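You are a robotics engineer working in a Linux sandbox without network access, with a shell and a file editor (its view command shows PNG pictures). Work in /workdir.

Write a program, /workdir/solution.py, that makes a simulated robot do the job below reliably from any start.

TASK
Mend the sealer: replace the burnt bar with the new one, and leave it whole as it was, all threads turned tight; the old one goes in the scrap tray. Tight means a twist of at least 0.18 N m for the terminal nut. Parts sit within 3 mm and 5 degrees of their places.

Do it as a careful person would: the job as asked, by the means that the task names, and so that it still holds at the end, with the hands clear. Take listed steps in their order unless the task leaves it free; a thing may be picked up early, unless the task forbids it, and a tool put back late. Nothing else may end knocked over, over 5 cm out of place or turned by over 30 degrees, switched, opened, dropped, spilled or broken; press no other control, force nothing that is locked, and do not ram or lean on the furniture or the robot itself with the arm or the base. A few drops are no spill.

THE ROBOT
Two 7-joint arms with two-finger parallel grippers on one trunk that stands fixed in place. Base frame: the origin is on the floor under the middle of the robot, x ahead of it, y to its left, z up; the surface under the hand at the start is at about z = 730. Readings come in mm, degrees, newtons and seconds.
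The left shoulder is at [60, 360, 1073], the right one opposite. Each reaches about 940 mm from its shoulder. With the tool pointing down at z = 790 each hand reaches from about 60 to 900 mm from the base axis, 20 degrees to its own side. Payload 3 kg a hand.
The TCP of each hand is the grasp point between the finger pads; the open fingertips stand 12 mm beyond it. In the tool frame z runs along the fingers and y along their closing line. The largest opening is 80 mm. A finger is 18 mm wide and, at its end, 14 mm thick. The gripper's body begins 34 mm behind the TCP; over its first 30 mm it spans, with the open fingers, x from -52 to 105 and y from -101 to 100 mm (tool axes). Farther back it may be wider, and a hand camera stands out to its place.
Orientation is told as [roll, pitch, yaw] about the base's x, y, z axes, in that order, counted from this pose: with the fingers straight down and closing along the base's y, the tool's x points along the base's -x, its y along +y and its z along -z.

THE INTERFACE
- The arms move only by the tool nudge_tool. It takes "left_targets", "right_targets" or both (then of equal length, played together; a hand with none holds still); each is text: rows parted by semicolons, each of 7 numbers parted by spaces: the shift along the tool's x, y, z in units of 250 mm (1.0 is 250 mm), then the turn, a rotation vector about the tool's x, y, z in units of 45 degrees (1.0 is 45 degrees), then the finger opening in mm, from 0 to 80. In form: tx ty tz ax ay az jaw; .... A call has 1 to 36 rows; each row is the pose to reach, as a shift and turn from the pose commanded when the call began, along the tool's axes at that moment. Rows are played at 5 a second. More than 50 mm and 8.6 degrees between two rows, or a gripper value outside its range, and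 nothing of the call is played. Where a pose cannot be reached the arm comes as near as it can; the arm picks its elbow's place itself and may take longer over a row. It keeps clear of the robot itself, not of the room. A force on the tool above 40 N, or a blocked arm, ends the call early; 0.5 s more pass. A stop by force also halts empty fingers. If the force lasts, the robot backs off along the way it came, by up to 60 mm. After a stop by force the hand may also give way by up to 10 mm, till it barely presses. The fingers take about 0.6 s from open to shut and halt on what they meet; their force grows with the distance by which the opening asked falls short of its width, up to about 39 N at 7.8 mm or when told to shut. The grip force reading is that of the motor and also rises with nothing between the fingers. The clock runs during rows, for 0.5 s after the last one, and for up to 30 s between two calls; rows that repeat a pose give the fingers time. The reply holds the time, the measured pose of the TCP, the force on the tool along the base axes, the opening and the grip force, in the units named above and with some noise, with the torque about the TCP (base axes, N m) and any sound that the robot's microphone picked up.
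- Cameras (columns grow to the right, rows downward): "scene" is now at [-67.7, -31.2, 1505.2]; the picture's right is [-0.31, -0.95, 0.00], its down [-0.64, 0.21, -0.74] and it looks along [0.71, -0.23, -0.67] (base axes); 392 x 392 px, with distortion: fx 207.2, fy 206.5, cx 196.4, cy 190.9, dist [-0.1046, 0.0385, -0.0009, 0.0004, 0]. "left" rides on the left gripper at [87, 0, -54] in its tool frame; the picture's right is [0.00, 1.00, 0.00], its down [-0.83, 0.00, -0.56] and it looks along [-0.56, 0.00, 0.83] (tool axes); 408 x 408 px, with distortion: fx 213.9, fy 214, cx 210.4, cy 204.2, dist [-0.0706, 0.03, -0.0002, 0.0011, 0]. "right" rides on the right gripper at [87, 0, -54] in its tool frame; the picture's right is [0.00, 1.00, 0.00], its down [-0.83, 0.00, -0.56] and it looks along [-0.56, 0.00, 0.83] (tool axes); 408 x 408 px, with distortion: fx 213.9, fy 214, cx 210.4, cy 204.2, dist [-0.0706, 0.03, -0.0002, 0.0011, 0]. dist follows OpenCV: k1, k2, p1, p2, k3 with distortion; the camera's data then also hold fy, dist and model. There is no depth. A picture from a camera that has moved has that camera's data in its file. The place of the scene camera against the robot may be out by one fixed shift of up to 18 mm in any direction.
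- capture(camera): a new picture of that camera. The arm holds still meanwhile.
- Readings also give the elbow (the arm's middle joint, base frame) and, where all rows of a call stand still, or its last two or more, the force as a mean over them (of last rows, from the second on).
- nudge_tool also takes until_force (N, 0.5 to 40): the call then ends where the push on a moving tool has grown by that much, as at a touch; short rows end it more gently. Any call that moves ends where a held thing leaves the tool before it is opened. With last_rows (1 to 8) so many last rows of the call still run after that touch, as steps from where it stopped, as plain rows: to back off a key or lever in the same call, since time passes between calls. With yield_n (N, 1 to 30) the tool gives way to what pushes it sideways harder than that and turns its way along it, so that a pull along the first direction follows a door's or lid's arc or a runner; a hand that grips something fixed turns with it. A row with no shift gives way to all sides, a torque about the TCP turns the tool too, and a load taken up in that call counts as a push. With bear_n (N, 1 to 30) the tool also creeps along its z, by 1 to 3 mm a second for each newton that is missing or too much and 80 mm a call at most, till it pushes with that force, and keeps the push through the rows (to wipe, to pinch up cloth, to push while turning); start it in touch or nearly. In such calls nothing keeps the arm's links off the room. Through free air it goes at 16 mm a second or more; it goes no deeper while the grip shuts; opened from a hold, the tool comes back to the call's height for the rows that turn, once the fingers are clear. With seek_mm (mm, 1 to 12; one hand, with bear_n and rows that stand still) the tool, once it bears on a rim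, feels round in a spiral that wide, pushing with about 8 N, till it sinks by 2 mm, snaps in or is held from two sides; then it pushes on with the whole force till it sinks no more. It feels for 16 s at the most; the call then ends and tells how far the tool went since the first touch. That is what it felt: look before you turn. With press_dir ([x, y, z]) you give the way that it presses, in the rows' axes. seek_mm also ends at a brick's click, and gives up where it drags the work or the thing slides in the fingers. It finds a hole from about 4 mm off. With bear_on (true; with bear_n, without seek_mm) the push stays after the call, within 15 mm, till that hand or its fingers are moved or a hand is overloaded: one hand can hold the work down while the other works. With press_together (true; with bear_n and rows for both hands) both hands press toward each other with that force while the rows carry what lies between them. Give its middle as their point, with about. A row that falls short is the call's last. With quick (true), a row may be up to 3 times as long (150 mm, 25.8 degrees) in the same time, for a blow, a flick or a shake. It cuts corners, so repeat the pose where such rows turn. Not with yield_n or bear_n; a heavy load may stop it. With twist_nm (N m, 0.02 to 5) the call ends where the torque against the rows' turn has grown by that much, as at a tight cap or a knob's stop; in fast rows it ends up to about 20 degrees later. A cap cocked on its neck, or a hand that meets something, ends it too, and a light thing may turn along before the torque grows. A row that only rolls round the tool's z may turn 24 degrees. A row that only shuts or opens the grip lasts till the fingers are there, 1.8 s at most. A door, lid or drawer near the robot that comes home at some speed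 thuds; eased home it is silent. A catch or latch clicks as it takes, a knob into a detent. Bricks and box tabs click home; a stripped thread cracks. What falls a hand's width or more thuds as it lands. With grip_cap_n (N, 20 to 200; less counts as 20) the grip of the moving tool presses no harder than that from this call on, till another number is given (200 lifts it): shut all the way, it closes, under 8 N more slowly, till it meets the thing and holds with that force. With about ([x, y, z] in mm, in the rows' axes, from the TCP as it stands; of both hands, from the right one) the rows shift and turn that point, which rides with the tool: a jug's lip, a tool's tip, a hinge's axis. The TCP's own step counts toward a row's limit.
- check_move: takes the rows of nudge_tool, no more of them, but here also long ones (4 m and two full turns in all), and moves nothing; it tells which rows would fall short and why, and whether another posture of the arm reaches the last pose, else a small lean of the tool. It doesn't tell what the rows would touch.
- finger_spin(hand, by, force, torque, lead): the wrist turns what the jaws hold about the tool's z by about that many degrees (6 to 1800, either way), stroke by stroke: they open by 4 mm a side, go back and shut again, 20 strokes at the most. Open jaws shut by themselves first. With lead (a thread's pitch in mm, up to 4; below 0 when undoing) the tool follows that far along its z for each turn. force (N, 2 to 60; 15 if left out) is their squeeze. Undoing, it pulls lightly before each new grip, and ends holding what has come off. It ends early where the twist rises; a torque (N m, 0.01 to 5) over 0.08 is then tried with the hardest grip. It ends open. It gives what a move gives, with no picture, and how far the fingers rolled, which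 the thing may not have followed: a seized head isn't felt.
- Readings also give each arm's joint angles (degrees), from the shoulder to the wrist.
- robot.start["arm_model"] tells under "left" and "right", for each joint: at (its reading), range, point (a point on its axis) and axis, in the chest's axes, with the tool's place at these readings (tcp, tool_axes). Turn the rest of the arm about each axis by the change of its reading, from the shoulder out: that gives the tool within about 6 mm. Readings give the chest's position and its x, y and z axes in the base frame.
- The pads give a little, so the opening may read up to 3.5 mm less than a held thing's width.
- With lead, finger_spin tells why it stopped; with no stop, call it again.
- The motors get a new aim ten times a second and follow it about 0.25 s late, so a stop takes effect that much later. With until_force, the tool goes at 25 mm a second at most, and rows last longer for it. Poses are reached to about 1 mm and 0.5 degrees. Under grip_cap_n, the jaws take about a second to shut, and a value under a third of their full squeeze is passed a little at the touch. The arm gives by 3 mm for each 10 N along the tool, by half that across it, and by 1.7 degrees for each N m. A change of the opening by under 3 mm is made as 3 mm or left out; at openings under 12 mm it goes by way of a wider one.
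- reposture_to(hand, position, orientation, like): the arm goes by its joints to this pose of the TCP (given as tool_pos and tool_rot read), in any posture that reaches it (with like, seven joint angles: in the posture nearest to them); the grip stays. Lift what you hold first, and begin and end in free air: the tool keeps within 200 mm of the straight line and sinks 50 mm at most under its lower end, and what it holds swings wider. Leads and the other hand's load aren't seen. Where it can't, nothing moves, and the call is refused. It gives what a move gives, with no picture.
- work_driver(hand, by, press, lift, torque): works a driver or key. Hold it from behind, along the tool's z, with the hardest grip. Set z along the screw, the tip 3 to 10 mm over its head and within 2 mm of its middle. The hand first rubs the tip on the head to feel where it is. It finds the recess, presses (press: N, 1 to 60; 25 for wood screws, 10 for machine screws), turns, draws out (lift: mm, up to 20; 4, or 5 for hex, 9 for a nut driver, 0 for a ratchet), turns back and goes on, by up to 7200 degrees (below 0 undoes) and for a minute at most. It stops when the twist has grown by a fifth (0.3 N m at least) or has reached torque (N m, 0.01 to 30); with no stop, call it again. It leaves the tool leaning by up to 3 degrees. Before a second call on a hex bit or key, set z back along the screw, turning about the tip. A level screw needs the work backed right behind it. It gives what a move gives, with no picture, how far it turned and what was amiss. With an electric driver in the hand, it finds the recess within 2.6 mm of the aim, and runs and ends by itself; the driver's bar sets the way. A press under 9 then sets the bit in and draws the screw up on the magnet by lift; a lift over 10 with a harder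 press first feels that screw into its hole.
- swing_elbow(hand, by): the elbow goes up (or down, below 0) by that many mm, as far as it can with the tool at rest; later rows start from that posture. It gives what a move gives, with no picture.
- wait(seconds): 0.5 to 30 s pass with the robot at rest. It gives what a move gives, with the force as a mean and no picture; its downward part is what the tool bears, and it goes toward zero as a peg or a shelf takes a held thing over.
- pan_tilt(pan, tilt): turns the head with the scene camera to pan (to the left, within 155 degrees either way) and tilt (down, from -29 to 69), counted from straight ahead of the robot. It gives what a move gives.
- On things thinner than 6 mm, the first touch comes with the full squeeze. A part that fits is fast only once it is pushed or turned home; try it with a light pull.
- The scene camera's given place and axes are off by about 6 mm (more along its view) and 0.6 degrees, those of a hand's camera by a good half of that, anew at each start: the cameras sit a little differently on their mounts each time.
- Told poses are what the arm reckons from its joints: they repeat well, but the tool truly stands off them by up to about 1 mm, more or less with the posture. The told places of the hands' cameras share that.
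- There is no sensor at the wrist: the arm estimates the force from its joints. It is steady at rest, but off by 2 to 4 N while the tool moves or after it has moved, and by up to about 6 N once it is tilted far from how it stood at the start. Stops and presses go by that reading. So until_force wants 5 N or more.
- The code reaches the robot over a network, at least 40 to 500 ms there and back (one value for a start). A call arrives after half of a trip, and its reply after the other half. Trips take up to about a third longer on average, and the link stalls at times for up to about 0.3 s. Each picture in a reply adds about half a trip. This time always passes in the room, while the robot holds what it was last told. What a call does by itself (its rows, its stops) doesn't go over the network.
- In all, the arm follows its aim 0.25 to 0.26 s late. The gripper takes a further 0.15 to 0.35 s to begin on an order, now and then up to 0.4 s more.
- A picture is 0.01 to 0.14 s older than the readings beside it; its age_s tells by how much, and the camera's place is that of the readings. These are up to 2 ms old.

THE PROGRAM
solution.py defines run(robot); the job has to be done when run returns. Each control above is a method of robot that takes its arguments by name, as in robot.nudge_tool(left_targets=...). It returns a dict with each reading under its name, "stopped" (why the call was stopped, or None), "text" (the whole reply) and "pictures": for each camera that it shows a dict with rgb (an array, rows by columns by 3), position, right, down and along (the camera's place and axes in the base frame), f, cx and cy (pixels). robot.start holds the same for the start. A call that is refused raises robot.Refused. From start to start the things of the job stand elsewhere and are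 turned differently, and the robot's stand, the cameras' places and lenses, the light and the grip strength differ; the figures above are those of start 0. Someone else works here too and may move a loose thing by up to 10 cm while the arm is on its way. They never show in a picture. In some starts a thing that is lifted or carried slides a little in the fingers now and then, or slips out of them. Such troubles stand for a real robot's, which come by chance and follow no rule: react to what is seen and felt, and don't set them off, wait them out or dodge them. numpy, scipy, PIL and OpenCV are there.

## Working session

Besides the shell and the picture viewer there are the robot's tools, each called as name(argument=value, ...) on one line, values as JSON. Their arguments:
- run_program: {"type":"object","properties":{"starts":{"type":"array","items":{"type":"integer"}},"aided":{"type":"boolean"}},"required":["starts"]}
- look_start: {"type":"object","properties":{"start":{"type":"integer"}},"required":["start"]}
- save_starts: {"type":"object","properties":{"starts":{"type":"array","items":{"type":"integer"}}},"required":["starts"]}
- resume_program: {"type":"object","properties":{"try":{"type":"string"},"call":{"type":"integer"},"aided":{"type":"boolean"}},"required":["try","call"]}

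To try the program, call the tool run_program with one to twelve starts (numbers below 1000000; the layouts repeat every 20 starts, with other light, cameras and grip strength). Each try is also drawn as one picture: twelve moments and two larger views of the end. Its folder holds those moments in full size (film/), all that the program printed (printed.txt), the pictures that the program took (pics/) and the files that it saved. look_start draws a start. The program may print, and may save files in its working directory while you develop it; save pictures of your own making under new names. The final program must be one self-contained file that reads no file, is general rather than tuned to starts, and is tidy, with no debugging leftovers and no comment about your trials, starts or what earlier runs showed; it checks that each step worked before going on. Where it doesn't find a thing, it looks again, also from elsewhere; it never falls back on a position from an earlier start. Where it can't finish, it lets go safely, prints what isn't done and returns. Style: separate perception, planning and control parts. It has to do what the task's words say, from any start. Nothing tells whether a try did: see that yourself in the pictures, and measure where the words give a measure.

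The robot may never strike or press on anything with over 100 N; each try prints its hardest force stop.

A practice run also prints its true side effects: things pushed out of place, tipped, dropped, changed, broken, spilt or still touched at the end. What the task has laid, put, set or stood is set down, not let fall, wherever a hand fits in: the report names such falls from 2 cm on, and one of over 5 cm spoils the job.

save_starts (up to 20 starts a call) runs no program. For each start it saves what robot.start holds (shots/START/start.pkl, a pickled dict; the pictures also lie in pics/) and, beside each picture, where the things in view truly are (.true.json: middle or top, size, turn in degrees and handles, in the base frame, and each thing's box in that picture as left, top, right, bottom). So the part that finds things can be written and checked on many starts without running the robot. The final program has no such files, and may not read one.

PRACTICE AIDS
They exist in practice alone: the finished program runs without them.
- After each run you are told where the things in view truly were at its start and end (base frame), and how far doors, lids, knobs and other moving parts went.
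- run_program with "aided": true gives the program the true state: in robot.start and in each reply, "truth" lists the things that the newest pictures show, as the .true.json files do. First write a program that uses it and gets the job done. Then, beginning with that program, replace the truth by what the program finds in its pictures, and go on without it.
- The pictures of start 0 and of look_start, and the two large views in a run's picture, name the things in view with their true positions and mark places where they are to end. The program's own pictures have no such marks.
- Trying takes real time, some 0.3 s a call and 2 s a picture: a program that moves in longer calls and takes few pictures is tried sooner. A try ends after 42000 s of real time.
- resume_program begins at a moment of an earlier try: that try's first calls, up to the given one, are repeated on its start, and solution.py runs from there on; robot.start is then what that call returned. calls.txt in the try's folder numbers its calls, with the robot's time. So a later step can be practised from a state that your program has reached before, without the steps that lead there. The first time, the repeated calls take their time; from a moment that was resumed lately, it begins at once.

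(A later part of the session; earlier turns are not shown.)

```bash
cd /workdir && wc -l src/*.py && cat src/a_head.py src/b_perc.py
```

```text
  163 src/a_head.py
  239 src/b_perc.py
  243 src/c_find.py
  413 src/d_plan.py
  262 src/e_ctrl.py
  509 src/f_job.py
 1829 total
"""Mend the bag sealer: take off both terminal nuts, lay the burnt bar in the scrap tray,
set the new bar on the studs and screw the nuts tight again.

Lengths are in mm, angles in degrees, forces in N. The right arm works, the left one stands aside.
The file has four parts: perception, planning, control, and the job itself.
"""
import collections
import contextlib
import functools
import heapq
import itertools

import cv2
import numpy as np
from scipy import ndimage, optimize
from scipy.spatial.transform import Rotation

# Sizes of the parts. Heights on the sealer count from the table.
STUD_SPACING = 200.0
BODY_TOP, BED_TOP, STUD_TOP = 60.0, 64.0, 86.0
BED_LENGTH, BED_WIDTH = 240.0, 32.0
BAR_LENGTH, BAR_WIDTH, BAR_HEIGHT = 230.0, 24.0, 10.0
TAPE_LENGTH, TAPE_WIDTH = 170.0, 23.4
NUT_HEIGHT, NUT_WIDTH, RING_RADIUS = 15.0, 27.0, 8.85
RIM_HEIGHT, BOSS_WIDTH = 10.0, 19.0
NUT_TOP = BED_TOP + BAR_HEIGHT + NUT_HEIGHT
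TRAY_LENGTH, TRAY_WIDTH, TRAY_RIM, TRAY_FLOOR, TRAY_WALL = 270.0, 75.0, 22.0, 4.0, 3.0
REST_LENGTH, REST_WIDTH, REST_HEIGHT = 156.0, 16.0, 12.0
PITCH, THREAD_LENGTH = 1.0, 5.6
TABLE_ROUGHLY = 730.0

# The hand.
FINGERTIP = 12.0
NUT_OPENING, BAR_OPENING = 44.0, 40.0
SHOULDER, LEAST_REACH = np.array([60.0, -360.0]), 310.0

UP = np.array([0.0, 0.0, 1.0])
FINGERS_DOWN = np.diag([-1.0, 1.0, -1.0])
OLD_BAR, NEW_BAR, TRAY, NUTS = 'burnt bar', 'new bar', 'scrap tray', ('inner nut', 'outer nut')


class Setback(Exception):
    """A step went wrong in a way that a fresh look and another try may mend."""


class Slip(Setback):
    """A part has left the fingers, at about this frame."""

    def __init__(self, name, frame):
        super().__init__(f'the {name} slipped out of the fingers')
        self.name, self.frame = name, frame


def turn(vector):
    """Rotation matrix of a rotation vector in degrees."""
    return Rotation.from_rotvec(np.radians(vector)).as_matrix()


def turn_vector(matrix):
    return np.degrees(Rotation.from_matrix(matrix).as_rotvec())


def spin(yaw):
    return turn([0.0, 0.0, yaw])


def hand_axes(yaw, roll=0.0, pitch=0.0):
    """Tool axes with the fingers down, leant by roll and pitch and then turned by yaw."""
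    return Rotation.from_euler('xyz', [roll, pitch, yaw], degrees=True).as_matrix() @ FINGERS_DOWN


def heading(vector):
    return float(np.degrees(np.arctan2(vector[1], vector[0])))


def wrap(angle, period=360.0, about=0.0):
    """The equal angle that lies nearest to `about`."""
    return (angle - about + period / 2) % period - period / 2 + about


def unit(vector):
    return vector / np.linalg.norm(vector, axis=-1, keepdims=True)


def at_height(point, z):
    return np.array([point[0], point[1], z], float)


def apart(a, b):
    """Level distance of two points."""
    return float(np.hypot(a[0] - b[0], a[1] - b[1]))


class Pose:
    """A place and a set of axes (the columns of `axes`)."""

    def __init__(self, place, axes):
        self.place, self.axes = np.array(place, float), np.array(axes, float)

    def __matmul__(self, other):
        return Pose(self.to_outer(other.place), self.axes @ other.axes)

    def inverse(self):
        return Pose(-self.place @ self.axes, self.axes.T)

    def to_outer(self, points):
        return np.asarray(points, float) @ self.axes.T + self.place

    def to_inner(self, points):
        return (np.asarray(points, float) - self.place) @ self.axes

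    def varied(self, change):
        """Shifted along and turned about its own axes by the six numbers of `change`."""
        return self @ Pose(change[:3], turn(change[3:6]))

    def shifted(self, shift):
        return Pose(self.place + shift, self.axes)

    def raised(self, rise):
        return self.shifted(rise * UP)

    def backed(self, distance):
        return self.shifted(-distance * self.axes[:, 2])

    def turned(self, vector, about=(0.0, 0.0, 0.0)):
        """Turned about its own axes round one of its points."""
        return self @ Pose(about - turn(vector) @ about, turn(vector))

    @property
    def yaw(self):
        return heading(self.axes[:, 0])

    @property
    def tilt(self):
        return float(np.degrees(np.arccos(np.clip(self.axes[2, 2], -1, 1))))


def upright(place, yaw=0.0):
    return Pose(place, spin(yaw))


NO_CHANGE = upright(np.zeros(3))


def circle(width, z=0.0, count=12):
    return np.array([spin(angle) @ (width / 2, 0, z) for angle in np.arange(count) * 360 / count])


NUT_RIM = np.vstack([circle(NUT_WIDTH + 0.6, z) for z in (0, -RIM_HEIGHT)])
NUT_BOSS = np.vstack([circle(BOSS_WIDTH, z) for z in (-RIM_HEIGHT, -NUT_HEIGHT)])
NUT_SHAPE = np.vstack([NUT_RIM, NUT_BOSS])


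def top_face(bar):
    """The frame on whichever long face of a bar is up, and the width of that face."""
    turns = [bar.turned([angle, 0, 0], (0, 0, -BAR_HEIGHT / 2)) for angle in (0, 90, 180, 270)]
    k = int(np.argmax([frame.axes[2, 2] for frame in turns]))
    return (turns[k].backed((BAR_HEIGHT - BAR_WIDTH) / 2), BAR_HEIGHT) if k % 2 else (turns[k], BAR_WIDTH)


def mean_pose(poses):
    return Pose(np.mean([pose.place for pose in poses], 0),
                Rotation.from_matrix([pose.axes for pose in poses]).mean().as_matrix())


# ============================================================================ perception

# Pixels by which a colour may spread over its edge.
BLEED = 0.4


def white_balanced(rgb):
    """The picture as floats, scaled so that its commonest tint (the table's) is grey."""
    image = rgb.astype(np.float32)
    pixels = cv2.GaussianBlur(image, (0, 0), 1.5)[::4, ::4].reshape(-1, 3) + 4
    pixels = pixels[(pixels.min(1) > 20) & (pixels.max(1) < 250)]
    tints, grey = np.log(pixels / pixels[:, 1:2]), np.zeros(3)
    for spread in (0.5, 0.35, 0.25, 0.2):
        near = np.linalg.norm(tints - grey, axis=1) < spread
        if near.sum() > 50:
            grey = np.median(tints[near], axis=0)
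    return image / np.exp(grey).astype(np.float32)


def camera_pose(picture):
    axes = np.array([picture['right'], picture['down'], picture['along']], float).T
    return Pose(picture['position'], Rotation.from_matrix(axes).as_matrix())


def ramp(values, low, high):
    return np.clip((values - low) / (high - low), 0, 1)


def colour_maps(rgb):
    """Colour differences, whose steps mark edges, and each pixel's likeness (0 to 1) to the things."""
    colour = white_balanced(rgb)
    warm = colour[..., 0] - colour[..., 2]
    logs = np.log(cv2.GaussianBlur(colour, (0, 0), 0.8) + 4)
    red, yellow, blue = logs[..., 0] - logs[..., 1], logs[..., 1] - logs[..., 2], logs[..., 2] - logs[..., 0]
    light = logs.mean(2) - np.median(logs.mean(2))
    burnt = ramp(light, -0.4, -0.9) * ramp(red, 0.02, 0.14) * ramp(red, 0.65, 0.45)
    brass = ramp(yellow, 0.3, 0.8) * ramp(red, 0.8, 0.55)
    pale = 40 * np.minimum(logs[..., 0], logs[..., 1] + 0.2)
    sealer, tray = ramp(blue, 0.3, 0.7), ramp(red, 0.5, 0.9)
    dark, plain = np.median(logs.max(2)) - logs.max(2) + brass, 1.001 - np.maximum(sealer, tray)
    wood = ramp(red, 0.12, 0.22) * ramp(red, 0.6, 0.45) * ramp(yellow, 0.15, 0.3) * ramp(light, -0.8, -0.5)
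    dull = 6 * np.clip(red, -0.06, 0.16) * ramp(red, 0.6, 0.4) * ramp(blue, 0.5, 0.2) * (1 - wood)
    beside = cv2.GaussianBlur(dark * plain, (0, 0), 8) / cv2.GaussianBlur(plain, (0, 0), 8)
    tape = ramp(yellow, 0.15, 0.35) * ramp(yellow - red, 0.04, 0.14)
    return {'warm': warm, 'tan': np.maximum(warm, 0), 'unblue': np.minimum(warm, 0), 'red': colour[..., 0],
            'ruddy': colour[..., 0] - colour[..., 1], 'sooty': 60 * burnt, 'pale': 2 * pale,
            'rusty': 30 * cv2.GaussianBlur(dull, (0, 0), 1), 'dark': plain * dark + (1 - plain) * (beside - 0.2),
            'brass': brass, 'sealer': sealer, 'tray': tray, 'tape': tape, 'burnt': burnt * (1 - tape), 'dull': dull,
            'wood': wood * ramp(yellow - red, 0.2, 0.1), 'clear': np.ones_like(light),
            'white': ramp(pale - cv2.medianBlur(pale.astype(np.uint8), 81), 4, 12)}


class View:
    """A picture, its colour maps, and the camera that took it."""

    def __init__(self, picture, correction=NO_CHANGE, tool=None, opening=80.0):
        self.told = camera_pose(picture)
        self.camera = self.told @ correction
        self.tool = tool
        self.focal = np.array([picture['f'], picture.get('fy', picture['f'])], float)
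        self.centre = np.array([picture['cx'], picture['cy']], float)
        self.distortion = np.array(picture.get('dist', np.zeros(5)), float)
        self.maps = colour_maps(np.asarray(picture['rgb']))
        if tool is not None:
            gap = opening / 2
            for side in (-1, 1):
                self.hide(tool.to_outer([(x, side * y, z) for x in (-12, 12) for y, z in
                                         ((gap, 14), (gap + 17, 14), (gap, -14), (gap + 5, -40), (gap + 45, -40))]))
            self.maps['clear'][int(self.project(tool.to_outer([[30.0, 0.0, -34.0]]))[0, 1]):] = 0

    def hide(self, points):
        """Take no notice of what a body round these points covers."""
        cv2.fillConvexPoly(self.maps['clear'], cv2.convexHull(self.project(points).astype(np.int32)), 0)

    def project(self, points, camera=None):
        local = (camera or self.camera).to_inner(points)
        x, y = np.moveaxis(np.clip(local[..., :2] / np.maximum(local[..., 2:], 1e-3), -2.5, 2.5), -1, 0)
        k1, k2, p1, p2, k3 = self.distortion
        r2 = x * x + y * y
        radial = 1 + r2 * (k1 + r2 * (k2 + r2 * k3))
        bent = np.stack([x * radial + 2 * p1 * x * y + p2 * (r2 + 2 * x * x),
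                         y * radial + 2 * p2 * x * y + p1 * (r2 + 2 * y * y)], -1)
        return bent * self.focal + self.centre

    def pick(self, name, pixels):
        pixels = np.asarray(pixels, float)
        return ndimage.map_coordinates(self.maps[name], [pixels[..., 1], pixels[..., 0]], order=1)

    def shows(self, pixels):
        return self.pick('clear', pixels) > 0.99


def mean_map(views, name, points):
    """A map's mean, over the views that show them, at points of the room. Zero where none does."""
    total, count = 0.0, 0
    for view in views:
        pixels = view.project(points)
        shown = view.shows(pixels)
        total, count = total + shown * view.pick(name, pixels), count + shown
    return total / np.maximum(count, 1)


class TopView:
    """One map of several views, as it falls on the level plane at height z."""

    def __init__(self, views, name, z, around, reach, cell):
        steps = np.arange(-reach, reach + cell / 2, cell)
        self.cell = cell
        self.points = np.stack(np.meshgrid(around[0] + steps, around[1] + steps, [z], indexing='ij'), -1)[:, :, 0]
        self.values = mean_map(views, name, self.points).astype(np.float32)

    def offsets(self, reach):
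        steps = np.arange(-int(reach / self.cell), int(reach / self.cell) + 1) * self.cell
        return np.meshgrid(steps, steps, indexing='ij')

    def cover(self, eye, points, reach=27.0):
        """The stencil of a convex body that stands at the middle of the plane, as seen from the eye."""
        middle, half = self.points.mean((0, 1)), int(reach / self.cell)
        flat = eye + (points - eye) * (middle[2] - eye[2]) / (points[:, 2:] - eye[2])
        corners = np.round(16 * ((flat - middle)[:, 1::-1] / self.cell + half)).astype(np.int32)
        return cv2.fillConvexPoly(np.zeros((2 * half + 1,) * 2, np.uint8), cv2.convexHull(corners), 1, shift=4) > 0

    def weighed(self, stencil):
        return cv2.filter2D(self.values, -1, stencil.astype(np.float32), borderType=cv2.BORDER_CONSTANT)

    def response(self, inside, outside):
        """Mean of the values under one stencil less their mean under another."""
        return self.weighed(inside / inside.sum() - outside / outside.sum())

    def peaks(self, score, spacing, least):
        """The cells of a score's peaks, highest first."""
        cells = np.argwhere((score == ndimage.maximum_filter(score, int(spacing / self.cell))) & (score > least))
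        return sorted(map(tuple, cells), key=lambda cell: -score[cell])

    def boxes(self, length, width, yaws, margin, least, sign=1):
        """Scores and poses of the boxes that stand out from their surroundings, clearest first."""
        x, y = self.offsets(length / 2 + width / 2 + margin)
        scores = []
        for c, s in zip(np.cos(np.radians(yaws)), np.sin(np.radians(yaws))):
            beyond = np.maximum(abs(x * c + y * s) - length / 2, abs(y * c - x * s) - width / 2)
            scores.append(sign * self.response(beyond <= 0, (beyond > 0) & (beyond < margin)))
        score, which = np.max(scores, 0), np.argmax(scores, 0)
        return [(score[cell], upright(self.points[cell], yaws[which[cell]]))
                for cell in self.peaks(score, 50, least)]

    def best_box(self, *shape, least, sign=1):
        return next((pose for _, pose in self.boxes(*shape, least, sign)), None)

    def spots(self, radius, gap, least):
        """Scores and places of the discs that stand out from their surroundings, clearest first."""
        distance = np.hypot(*self.offsets(radius + gap + 5))
        score = self.response(distance < radius, (distance > radius + gap) & (distance < radius + gap + 5))
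        return [(score[cell], self.points[cell]) for cell in self.peaks(score, 2.5 * radius, least)]


def ring_outline(eye):
    outward = circle(2, count=36)
    return outward * RING_RADIUS, outward


def box_outline(length, width, depth=0.0, corner=2.0):
    """The silhouette of a box whose top is centred on the origin, seen from `eye`."""
    def outline(eye):
        points, outward = [], []
        for axis, half, span, count in ((0, length / 2, width, 12), (1, width / 2, length, 40)):
            for out in (np.eye(3)[axis], -np.eye(3)[axis]):
                run = np.linspace(corner - span / 2, span / 2 - corner, count)[:, None] * np.cross(UP, out)
                points.append(out * half + run - UP * depth * (eye @ out > half))
                outward.append(np.tile(out, (count, 1)))
        return np.vstack(points), np.vstack(outward)
    return outline


class Edges:
    """Where a colour map falls most steeply near each point of an outline."""

    def __init__(self, view, name, outline, pose, reach):
        points, outward = outline(pose.to_inner(view.camera.place))
        pixels = view.project(pose.to_outer(points))
        along = unit(view.project(pose.to_outer(points + 0.2 * np.cross(UP, outward))) - pixels + 1e-9)
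        across = along[:, ::-1] * [1, -1]
        scale = ((view.project(pose.to_outer(points + 0.2 * outward)) - pixels) * across).sum(1) / 0.2
        across *= np.sign(scale)[:, None]
        steps = np.arange(-reach - 2, reach + 2.1, 0.5)
        line = pixels[:, None] + steps[:, None] * across[:, None]
        shown = view.shows(line)
        profile = np.mean([view.pick(name, line + k * along[:, None]) for k in (-1, 0, 1)], 0)
        fall = -ndimage.gaussian_filter1d(profile, 2.0, axis=1, order=1, mode='nearest')
        fall = np.where(ndimage.minimum_filter1d(shown, 7, axis=1), fall, -np.inf)[:, 3:-3]
        rows, peak = np.arange(len(points)), 1 + fall[:, 1:-1].argmax(1)
        before, here, after = (fall[rows, peak + k] for k in (-1, 0, 1))
        visible = shown[:, abs(steps) <= 4].all(1)
        found = visible & (here >= before) & (here >= after) & (here > 0.6) & np.isfinite(before + after)
        before, here, after = before[found], here[found], after[found]
        offset = steps[3:-3][peak[found]] + 0.25 * (before - after) / np.minimum(before - 2 * here + after, -1e-6)
        self.view, self.points, self.across = view, points[found], across[found]
        self.pixels = pixels[found] + offset[:, None] * self.across
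        telling = outward[:, :2] ** 2 * abs(scale)[:, None]
        self.telling, self.expected = telling[found], telling[visible].sum(0)

    def misfit(self, pose, bleed=0.0, camera=None):
        """Pixels by which the outline at a pose, widened by the colours' bleed, misses the edges."""
        pixels = self.view.project(pose.to_outer(self.points), camera)
        return ((pixels - self.pixels) * self.across).sum(1) + bleed


def fitting_shares(edges, misfits):
    """How much of an outline's ends, and how much of its sides, lies on its edges."""
    telling = np.vstack([each.telling for each in edges])
    fitting = abs(misfits) < np.maximum(1.2, 0.7 * telling.sum(1))
    return telling[fitting].sum(0) / np.maximum(sum(each.expected for each in edges), 1.5)


def solve(misfit, slack, start=None, noise=0.4):
    """Robust least squares of pixel misfits. `slack` is how far each unknown may be from zero."""
    slack = np.asarray(slack, float)
    values = np.zeros(len(slack)) if start is None else start.copy()
    free = np.flatnonzero(slack)
    for tolerance in (4.0, 2.0, 1.0, 0.8, 0.8):
        base = misfit(values)
        slopes = np.stack([(misfit(values + 0.01 * np.eye(len(slack))[k]) - base) / 0.01 for k in free], 1)
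        weights = 1 / (1 + (base / tolerance) ** 2) / noise ** 2
        normal = slopes.T * weights @ slopes + np.diag(slack[free] ** -2)
        values[free] -= np.linalg.solve(normal, slopes.T * weights @ base + values[free] / slack[free] ** 2)
    return values


def fit_outline(views, name, outline, guess, slack, reaches=(7, 4, 3)):
    """Move a pose till its outline lies on the pictures' edges. Gives it with the shares that fit."""
    change = np.zeros(7)
    for reach in reaches:
        edges = [Edges(view, name, outline, guess.varied(change), reach) for view in views]

        def misfit(values):
            return np.concatenate([each.misfit(guess.varied(values), values[6]) for each in edges])
        change = solve(misfit, [*slack, BLEED], change)
    return guess.varied(change), fitting_shares(edges, misfit(change))
```

```bash
cd /workdir && cat src/c_find.py
```

```text
def find_rings(view, z, around, reach):
    """Centres of the nuts' brass rings that show on the plane at height z, clearest first."""
    return [place for _, place in TopView([view], 'brass', z, around, reach, 1.5).spots(RING_RADIUS, 2, 0.3)]


def fit_ring(view, centre, height_slack):
    pose, shares = fit_outline([view], 'warm', ring_outline, upright(centre), [5, 5, height_slack, 0, 0, 0])
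    return pose.place if shares.min() > 0.6 else None


def sight_ring(view, near, reach=45.0):
    """The edges of the brass ring that shows nearest to a point, or None."""
    for centre in sorted(find_rings(view, near[2], near, reach), key=lambda centre: apart(centre, near)):
        centre = fit_ring(view, centre, 6)
        if centre is not None:
            return Edges(view, 'warm', ring_outline, upright(centre), 3)
    return None


def locate_ring(views, near, reach=30.0):
    """The centre of a level ring that two or more views show near a point, or None."""
    edges = [each for each in (sight_ring(view, near, reach) for view in views) if each]

    def misfit(values):
        return np.concatenate([each.misfit(upright(near + values[:3]), values[3]) for each in edges])
    if len(edges) < 2:
        return None
    slack = [20, 20, 20, BLEED]
    values = solve(misfit, slack, solve(misfit, slack))
    return near + values[:3] if fitting_shares(edges, misfit(values)).min() > 0.6 else None


def find_dark_spots(views, z, around, reach):
    """Scores and places of the dark spots of a nut's size that the views show at height z."""
    disc = cv2.getStructuringElement(cv2.MORPH_ELLIPSE, (27, 27))
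    total, count = 0.0, 0
    for view in views:
        top = TopView([view], 'dark', z, around, reach, 1.5)
        shown = view.shows(view.project(top.points))
        depth = cv2.morphologyEx(cv2.GaussianBlur(top.values, (0, 0), 1.5), cv2.MORPH_TOPHAT, disc)
        total, count = total + shown * np.minimum(depth, 0.6), count + shown
    top.values = (total / np.maximum(count, 1.5)).astype(np.float32)
    return top.spots(10, 8, 0.12)


def guess_nuts(views, table, around, reach):
    """Scores and frames for where a brass ring or a dark spot hints at a nut, on the table or on a thing."""
    guesses = []
    for floor in table + np.array([0, 17, 68]):
        rings = TopView(views, 'brass', floor + NUT_HEIGHT, around, reach, 1.5).spots(RING_RADIUS, 2, 0.25)
        darks = find_dark_spots(views, floor + RIM_HEIGHT, around, reach)
        guesses += [(score, upright(at_height(place, floor + NUT_HEIGHT))) for score, place in rings + darks]
    return guesses


def nut_attitudes(floor):
    """Frames of a nut that rests on a point: on either face, leaning on its boss, or on its rim."""
    for yaw, tilt in [(0, 0), (0, 180), *itertools.product(range(0, 360, 10), (51, 90))]:
        frame = Pose(floor, spin(yaw) @ turn([0, tilt, 0])).backed(-NUT_HEIGHT / 2)
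        yield frame.raised(floor[2] - frame.to_outer(NUT_SHAPE)[:, 2].min())


def match_nut(views, floor, reach):
    """Score and frame of the nut that best explains close views of the level ground round a point."""
    tops = [[TopView([view], name, floor[2] + 10, floor, reach + 27, 0.75) for name in ('dark', 'brass')]
            for view in views]
    best = (-np.inf, None)
    for frame in nut_attitudes(floor):
        score = 0.0
        for view, (dark, brass) in zip(views, tops):
            eye = view.camera.place
            body = dark.cover(eye, frame.to_outer(NUT_RIM)) | dark.cover(eye, frame.to_outer(NUT_BOSS))
            ring = dark.cover(eye, frame.to_outer(circle(2 * RING_RADIUS))) & (frame.to_inner(eye)[2] > 15)
            inner, outer = (ndimage.distance_transform_edt(side) * dark.cell for side in (body, ~body))
            score += dark.response(body & (inner < 4), ~body & (outer < 3))
            score += (brass.weighed(2.0 * ring - body) - 0.4 * ring.sum()) / body.sum()
        score = np.where(np.hypot(*dark.offsets(reach + 27)) < reach, score, -np.inf) / len(views)
        peak = np.unravel_index(np.argmax(score), score.shape)
        if score[peak] > best[0]:
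            best = (float(score[peak]), frame.shifted(at_height(dark.points[peak] - floor, 0)))
    return best


def see_nut(views, floor):
    """The frame of the nut that close views show near a point of a floor, or None."""
    centre = locate_ring(views, floor + NUT_HEIGHT * UP)
    if centre is not None:
        return upright(centre)
    score, frame = match_nut(views, floor, 24)
    log('match', score, frame.place, frame.axes[:, 2])  #dbg
    return frame if score > 0.26 else None


def calibrate(sightings, centres):
    """Adjust the hand camera's mount and the nuts' centres together, so that all sightings agree.

    A sighting is the number of a nut and the edges of its ring in one picture. Gives the correction
    of the mount, the centres, and the share of the edges that fit.
    """
    def moved(values, k):
        return centres[k] + [values[7 + 2 * k], values[8 + 2 * k], 0]

    def misfit(values):
        return np.concatenate([edges.misfit(upright(moved(values, k)), values[6], edges.view.told.varied(values))
                               for k, edges in sightings])
    slack = [5, 5, 8, 0.5, 0.5, 0.5, BLEED] + [20] * 2 * len(centres)
    values = solve(misfit, slack, solve(misfit, slack))
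    return NO_CHANGE.varied(values), [moved(values, k) for k in range(len(centres))], np.mean(abs(misfit(values)) < 1)


def sealer_between(inner, outer):
    """The sealer's frame: on the middle of its bed, x from the hinge toward the free end."""
    return upright((inner + outer) / 2 - (NUT_TOP - BED_TOP) * UP, heading(outer - inner))


def find_blue(view, table, around, reach):
    """Middle of the biggest blue thing of a sealer's size, or None."""
    top = TopView([view], 'sealer', table + BODY_TOP / 2, around, reach, 4.0)
    pose = top.best_box(330, 100, range(0, 180, 15), 30, least=0.2)
    return pose and pose.place


def find_sealer_by_nuts(view, table, around):
    """The sealer's frame from two rings at the studs' spacing that have its blue body under them."""
    flanks = [(x, y, -4) for x in range(-100, 101, 20) for y in (-30, 30)]
    hinge = [(x, y, -4) for x in (-145, -160, -175) for y in (-30, 30)]
    best = (0.8, None)
    for inner, outer in itertools.permutations(find_rings(view, table + NUT_TOP, around, 320), 2):
        if abs(apart(inner, outer) - STUD_SPACING) < 14:
            frame = sealer_between(inner, outer)
            score = sum(np.mean(mean_map([view], 'sealer', frame.to_outer(points)) > 0.5) for points in (flanks, hinge))
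            best = max(best, (score, frame), key=lambda pair: pair[0])
    return best[1]


def fit_bed(views, guess):
    """The sealer's frame from the outline of its grey bed, first by colour and then by brightness, or None."""
    outline, slack = box_outline(BED_LENGTH, BED_WIDTH, BED_TOP - BODY_TOP), [4, 4, 0, 0, 0, 2]
    rough, coloured = fit_outline(views, 'unblue', outline, guess, slack, (12, 6))
    frame, shares = fit_outline(views, 'red', outline, rough, slack, (3, 3))
    log('bed', (frame.place - guess.place)[:2], frame.yaw - guess.yaw, frame.place, coloured, shares)  #dbg
    return frame if shares[0] > 0.3 and shares[1] > 0.5 and coloured.min() > 0.2 else None


def find_sealer_by_bed(views, last):
    """The sealer's rough frame from the grey bed on its blue body, looked for round its last frame."""
    top = TopView(views, 'sealer', last.place[2], last.place, 280, 2.0)
    return top.best_box(BED_LENGTH, BED_WIDTH, last.yaw + np.arange(-30, 31, 2), 14, least=0.35, sign=-1)


def fit_tray(views, guess):
    """The scrap tray's frame, on the middle of its rim, or None if it isn't near the guess."""
    pose, shares = fit_outline(views, 'ruddy', box_outline(TRAY_LENGTH, TRAY_WIDTH, TRAY_RIM, corner=10), guess,
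                               [10, 10, 0, 0, 0, 4], (10, 5, 3))
    log('tray', pose.place, pose.yaw, shares)  #dbg
    return pose if shares.min() > 0.4 else None


def find_tray(views, table, around, reach):
    top = TopView(views, 'tray', table + TRAY_RIM / 2, around, reach, 3.0)
    guess = top.best_box(TRAY_LENGTH, TRAY_WIDTH + 8, range(0, 180, 4), 15, least=0.3)
    return guess and fit_tray(views, guess.raised(TRAY_RIM / 2))


def find_rest(views, last):
    """The frame on top of the wooden bar rest, looked for round its last frame, or None."""
    top = TopView(views, 'wood', last.place[2], last.place, 200, 2.0)
    return top.best_box(REST_LENGTH, REST_WIDTH, last.yaw + np.arange(-45, 46, 3), 12, least=0.4)


# A face of a bar: the map that shows it, the map in which its edges are sharpest, its size, and how far
# down the bar's flanks look the same.
Face = collections.namedtuple('Face', 'likeness edges length width depth', defaults=[0.0])
TAPED = {OLD_BAR: Face('burnt', 'sooty', TAPE_LENGTH, TAPE_WIDTH),
         NEW_BAR: Face('tape', 'tan', TAPE_LENGTH, TAPE_WIDTH)}
BARE = {OLD_BAR: [Face('dull', 'rusty', BAR_LENGTH, *size) for size in itertools.permutations((BAR_WIDTH, BAR_HEIGHT))],
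        NEW_BAR: [Face('white', 'pale', BAR_LENGTH, width) for width in (BAR_WIDTH, BAR_HEIGHT)]}


def fit_face(views, face, guess, slack, reaches):
    """The frame on the middle of a bar's face, and the shares of its outline that fit."""
    return fit_outline(views, face.edges, box_outline(face.length, face.width, face.depth), guess, slack, reaches)


def guess_faces(views, face, heights, around, reach, least):
    """Scores and frames for where a level face may be at one of the heights, the likeliest first."""
    tops = (TopView(views, face.likeness, z, around, reach, 2.5) for z in heights)
    return sorted((guess for top in tops for guess in top.boxes(face.length, face.width, range(0, 180, 3), 10, least)),
                  key=lambda guess: -guess[0])


def guess_bare_bars(views, name, table, around, reach):
    """Scores and frames for the upper face of a bar that shows its metal, flat or on edge."""
    return guess_faces(views, BARE[name][0]._replace(width=20), table + np.array([12, 24, 74]), around, reach, 0.15)


def find_taped_bar(views, name, table, around, reach):
    """The frame of a bar that lies or leans with its tape up, or None."""
    guesses = guess_faces(views, TAPED[name], table + np.array([12, 26, 48, 72, 92]), around, reach, 0.35)
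    fits = [fit_face(views, TAPED[name], guess, [10, 10, 15, 1, 12, 5], (10, 7, 4, 3)) for _, guess in guesses[:3]]
    frame, shares = max(fits, key=lambda fit: fit[1].min(), default=(None, np.zeros(2)))
    log('bar', name, np.array([g[0] for g in guesses[:3]]), frame and (frame.place, frame.yaw, frame.tilt), shares)  #dbg
    return frame if shares.min() > 0.5 and frame.place[2] > table + 4 else None


def standing_out(views, face, frame):
    """By how much more the views look like a face at its frame than just beside it."""
    def likeness(*offsets):
        points = frame.to_outer([(x, y, 0) for x in range(-80, 81, 8) for y in offsets])
        return np.mean(mean_map(facing, face.likeness, points))
    facing, beside = [view for view in views if frame.to_inner(view.camera.place)[2] > 0], face.width / 2 + 7
    return likeness(-face.width / 4, 0, face.width / 4) - likeness(-beside, beside)


def fit_bar(views, name, guess, table):
    """A bar's frame from close views along it, given the rough frame of the face that is up, or None."""
    slack, reaches, taped = [6, 6, 8, 3, 5, 3], (16, 8, 4, 3), TAPED[name]
    frame, shares = fit_face(views, taped, guess, slack, reaches)
    log('taped', frame.place, frame.yaw, frame.axes[:, 2], shares, standing_out(views, taped, frame))  #dbg
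    if shares[1] > 0.6 and shares[0] > 0.3 and standing_out(views, taped, frame) > 0.5:
        return frame
    for bare in BARE[name]:
        depth = BAR_WIDTH + BAR_HEIGHT - bare.width
        frame, shares = fit_face(views, bare, guess.raised(max(table + depth - guess.place[2], 0)), slack, reaches)
        log('bare', bare.width, frame.place, frame.yaw, frame.axes[:, 2], shares, standing_out(views, bare, frame), standing_out(views, taped, frame))  #dbg
        fits = shares[1] > 0.5 and shares[0] > 0.3 and frame.place[2] > table + depth - 5
        if fits and standing_out(views, bare, frame) > 0.2:
            if bare.width == BAR_WIDTH:
                return frame if name == OLD_BAR else frame.turned([180, 0, 0], (0, 0, -depth / 2))
            sides = [frame.backed(depth / 2).turned([roll, 0, 0]).backed(-BAR_HEIGHT / 2) for roll in (90, -90)]
            return max(sides, key=lambda side: standing_out(views, taped, side))
    return None


def see_bar(views, name, guess, table):
    """The frame of the bar that close views show at or near a guess for its upper face, or None."""
    def guesses():
        yield guess
        yield find_taped_bar(views, name, table, guess.place, 160)
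        yield from (face for _, face in guess_bare_bars(views, name, table, guess.place, 160)[:2])
    return next(filter(None, (fit_bar(views, name, face, table) for face in guesses() if face)), None)
```

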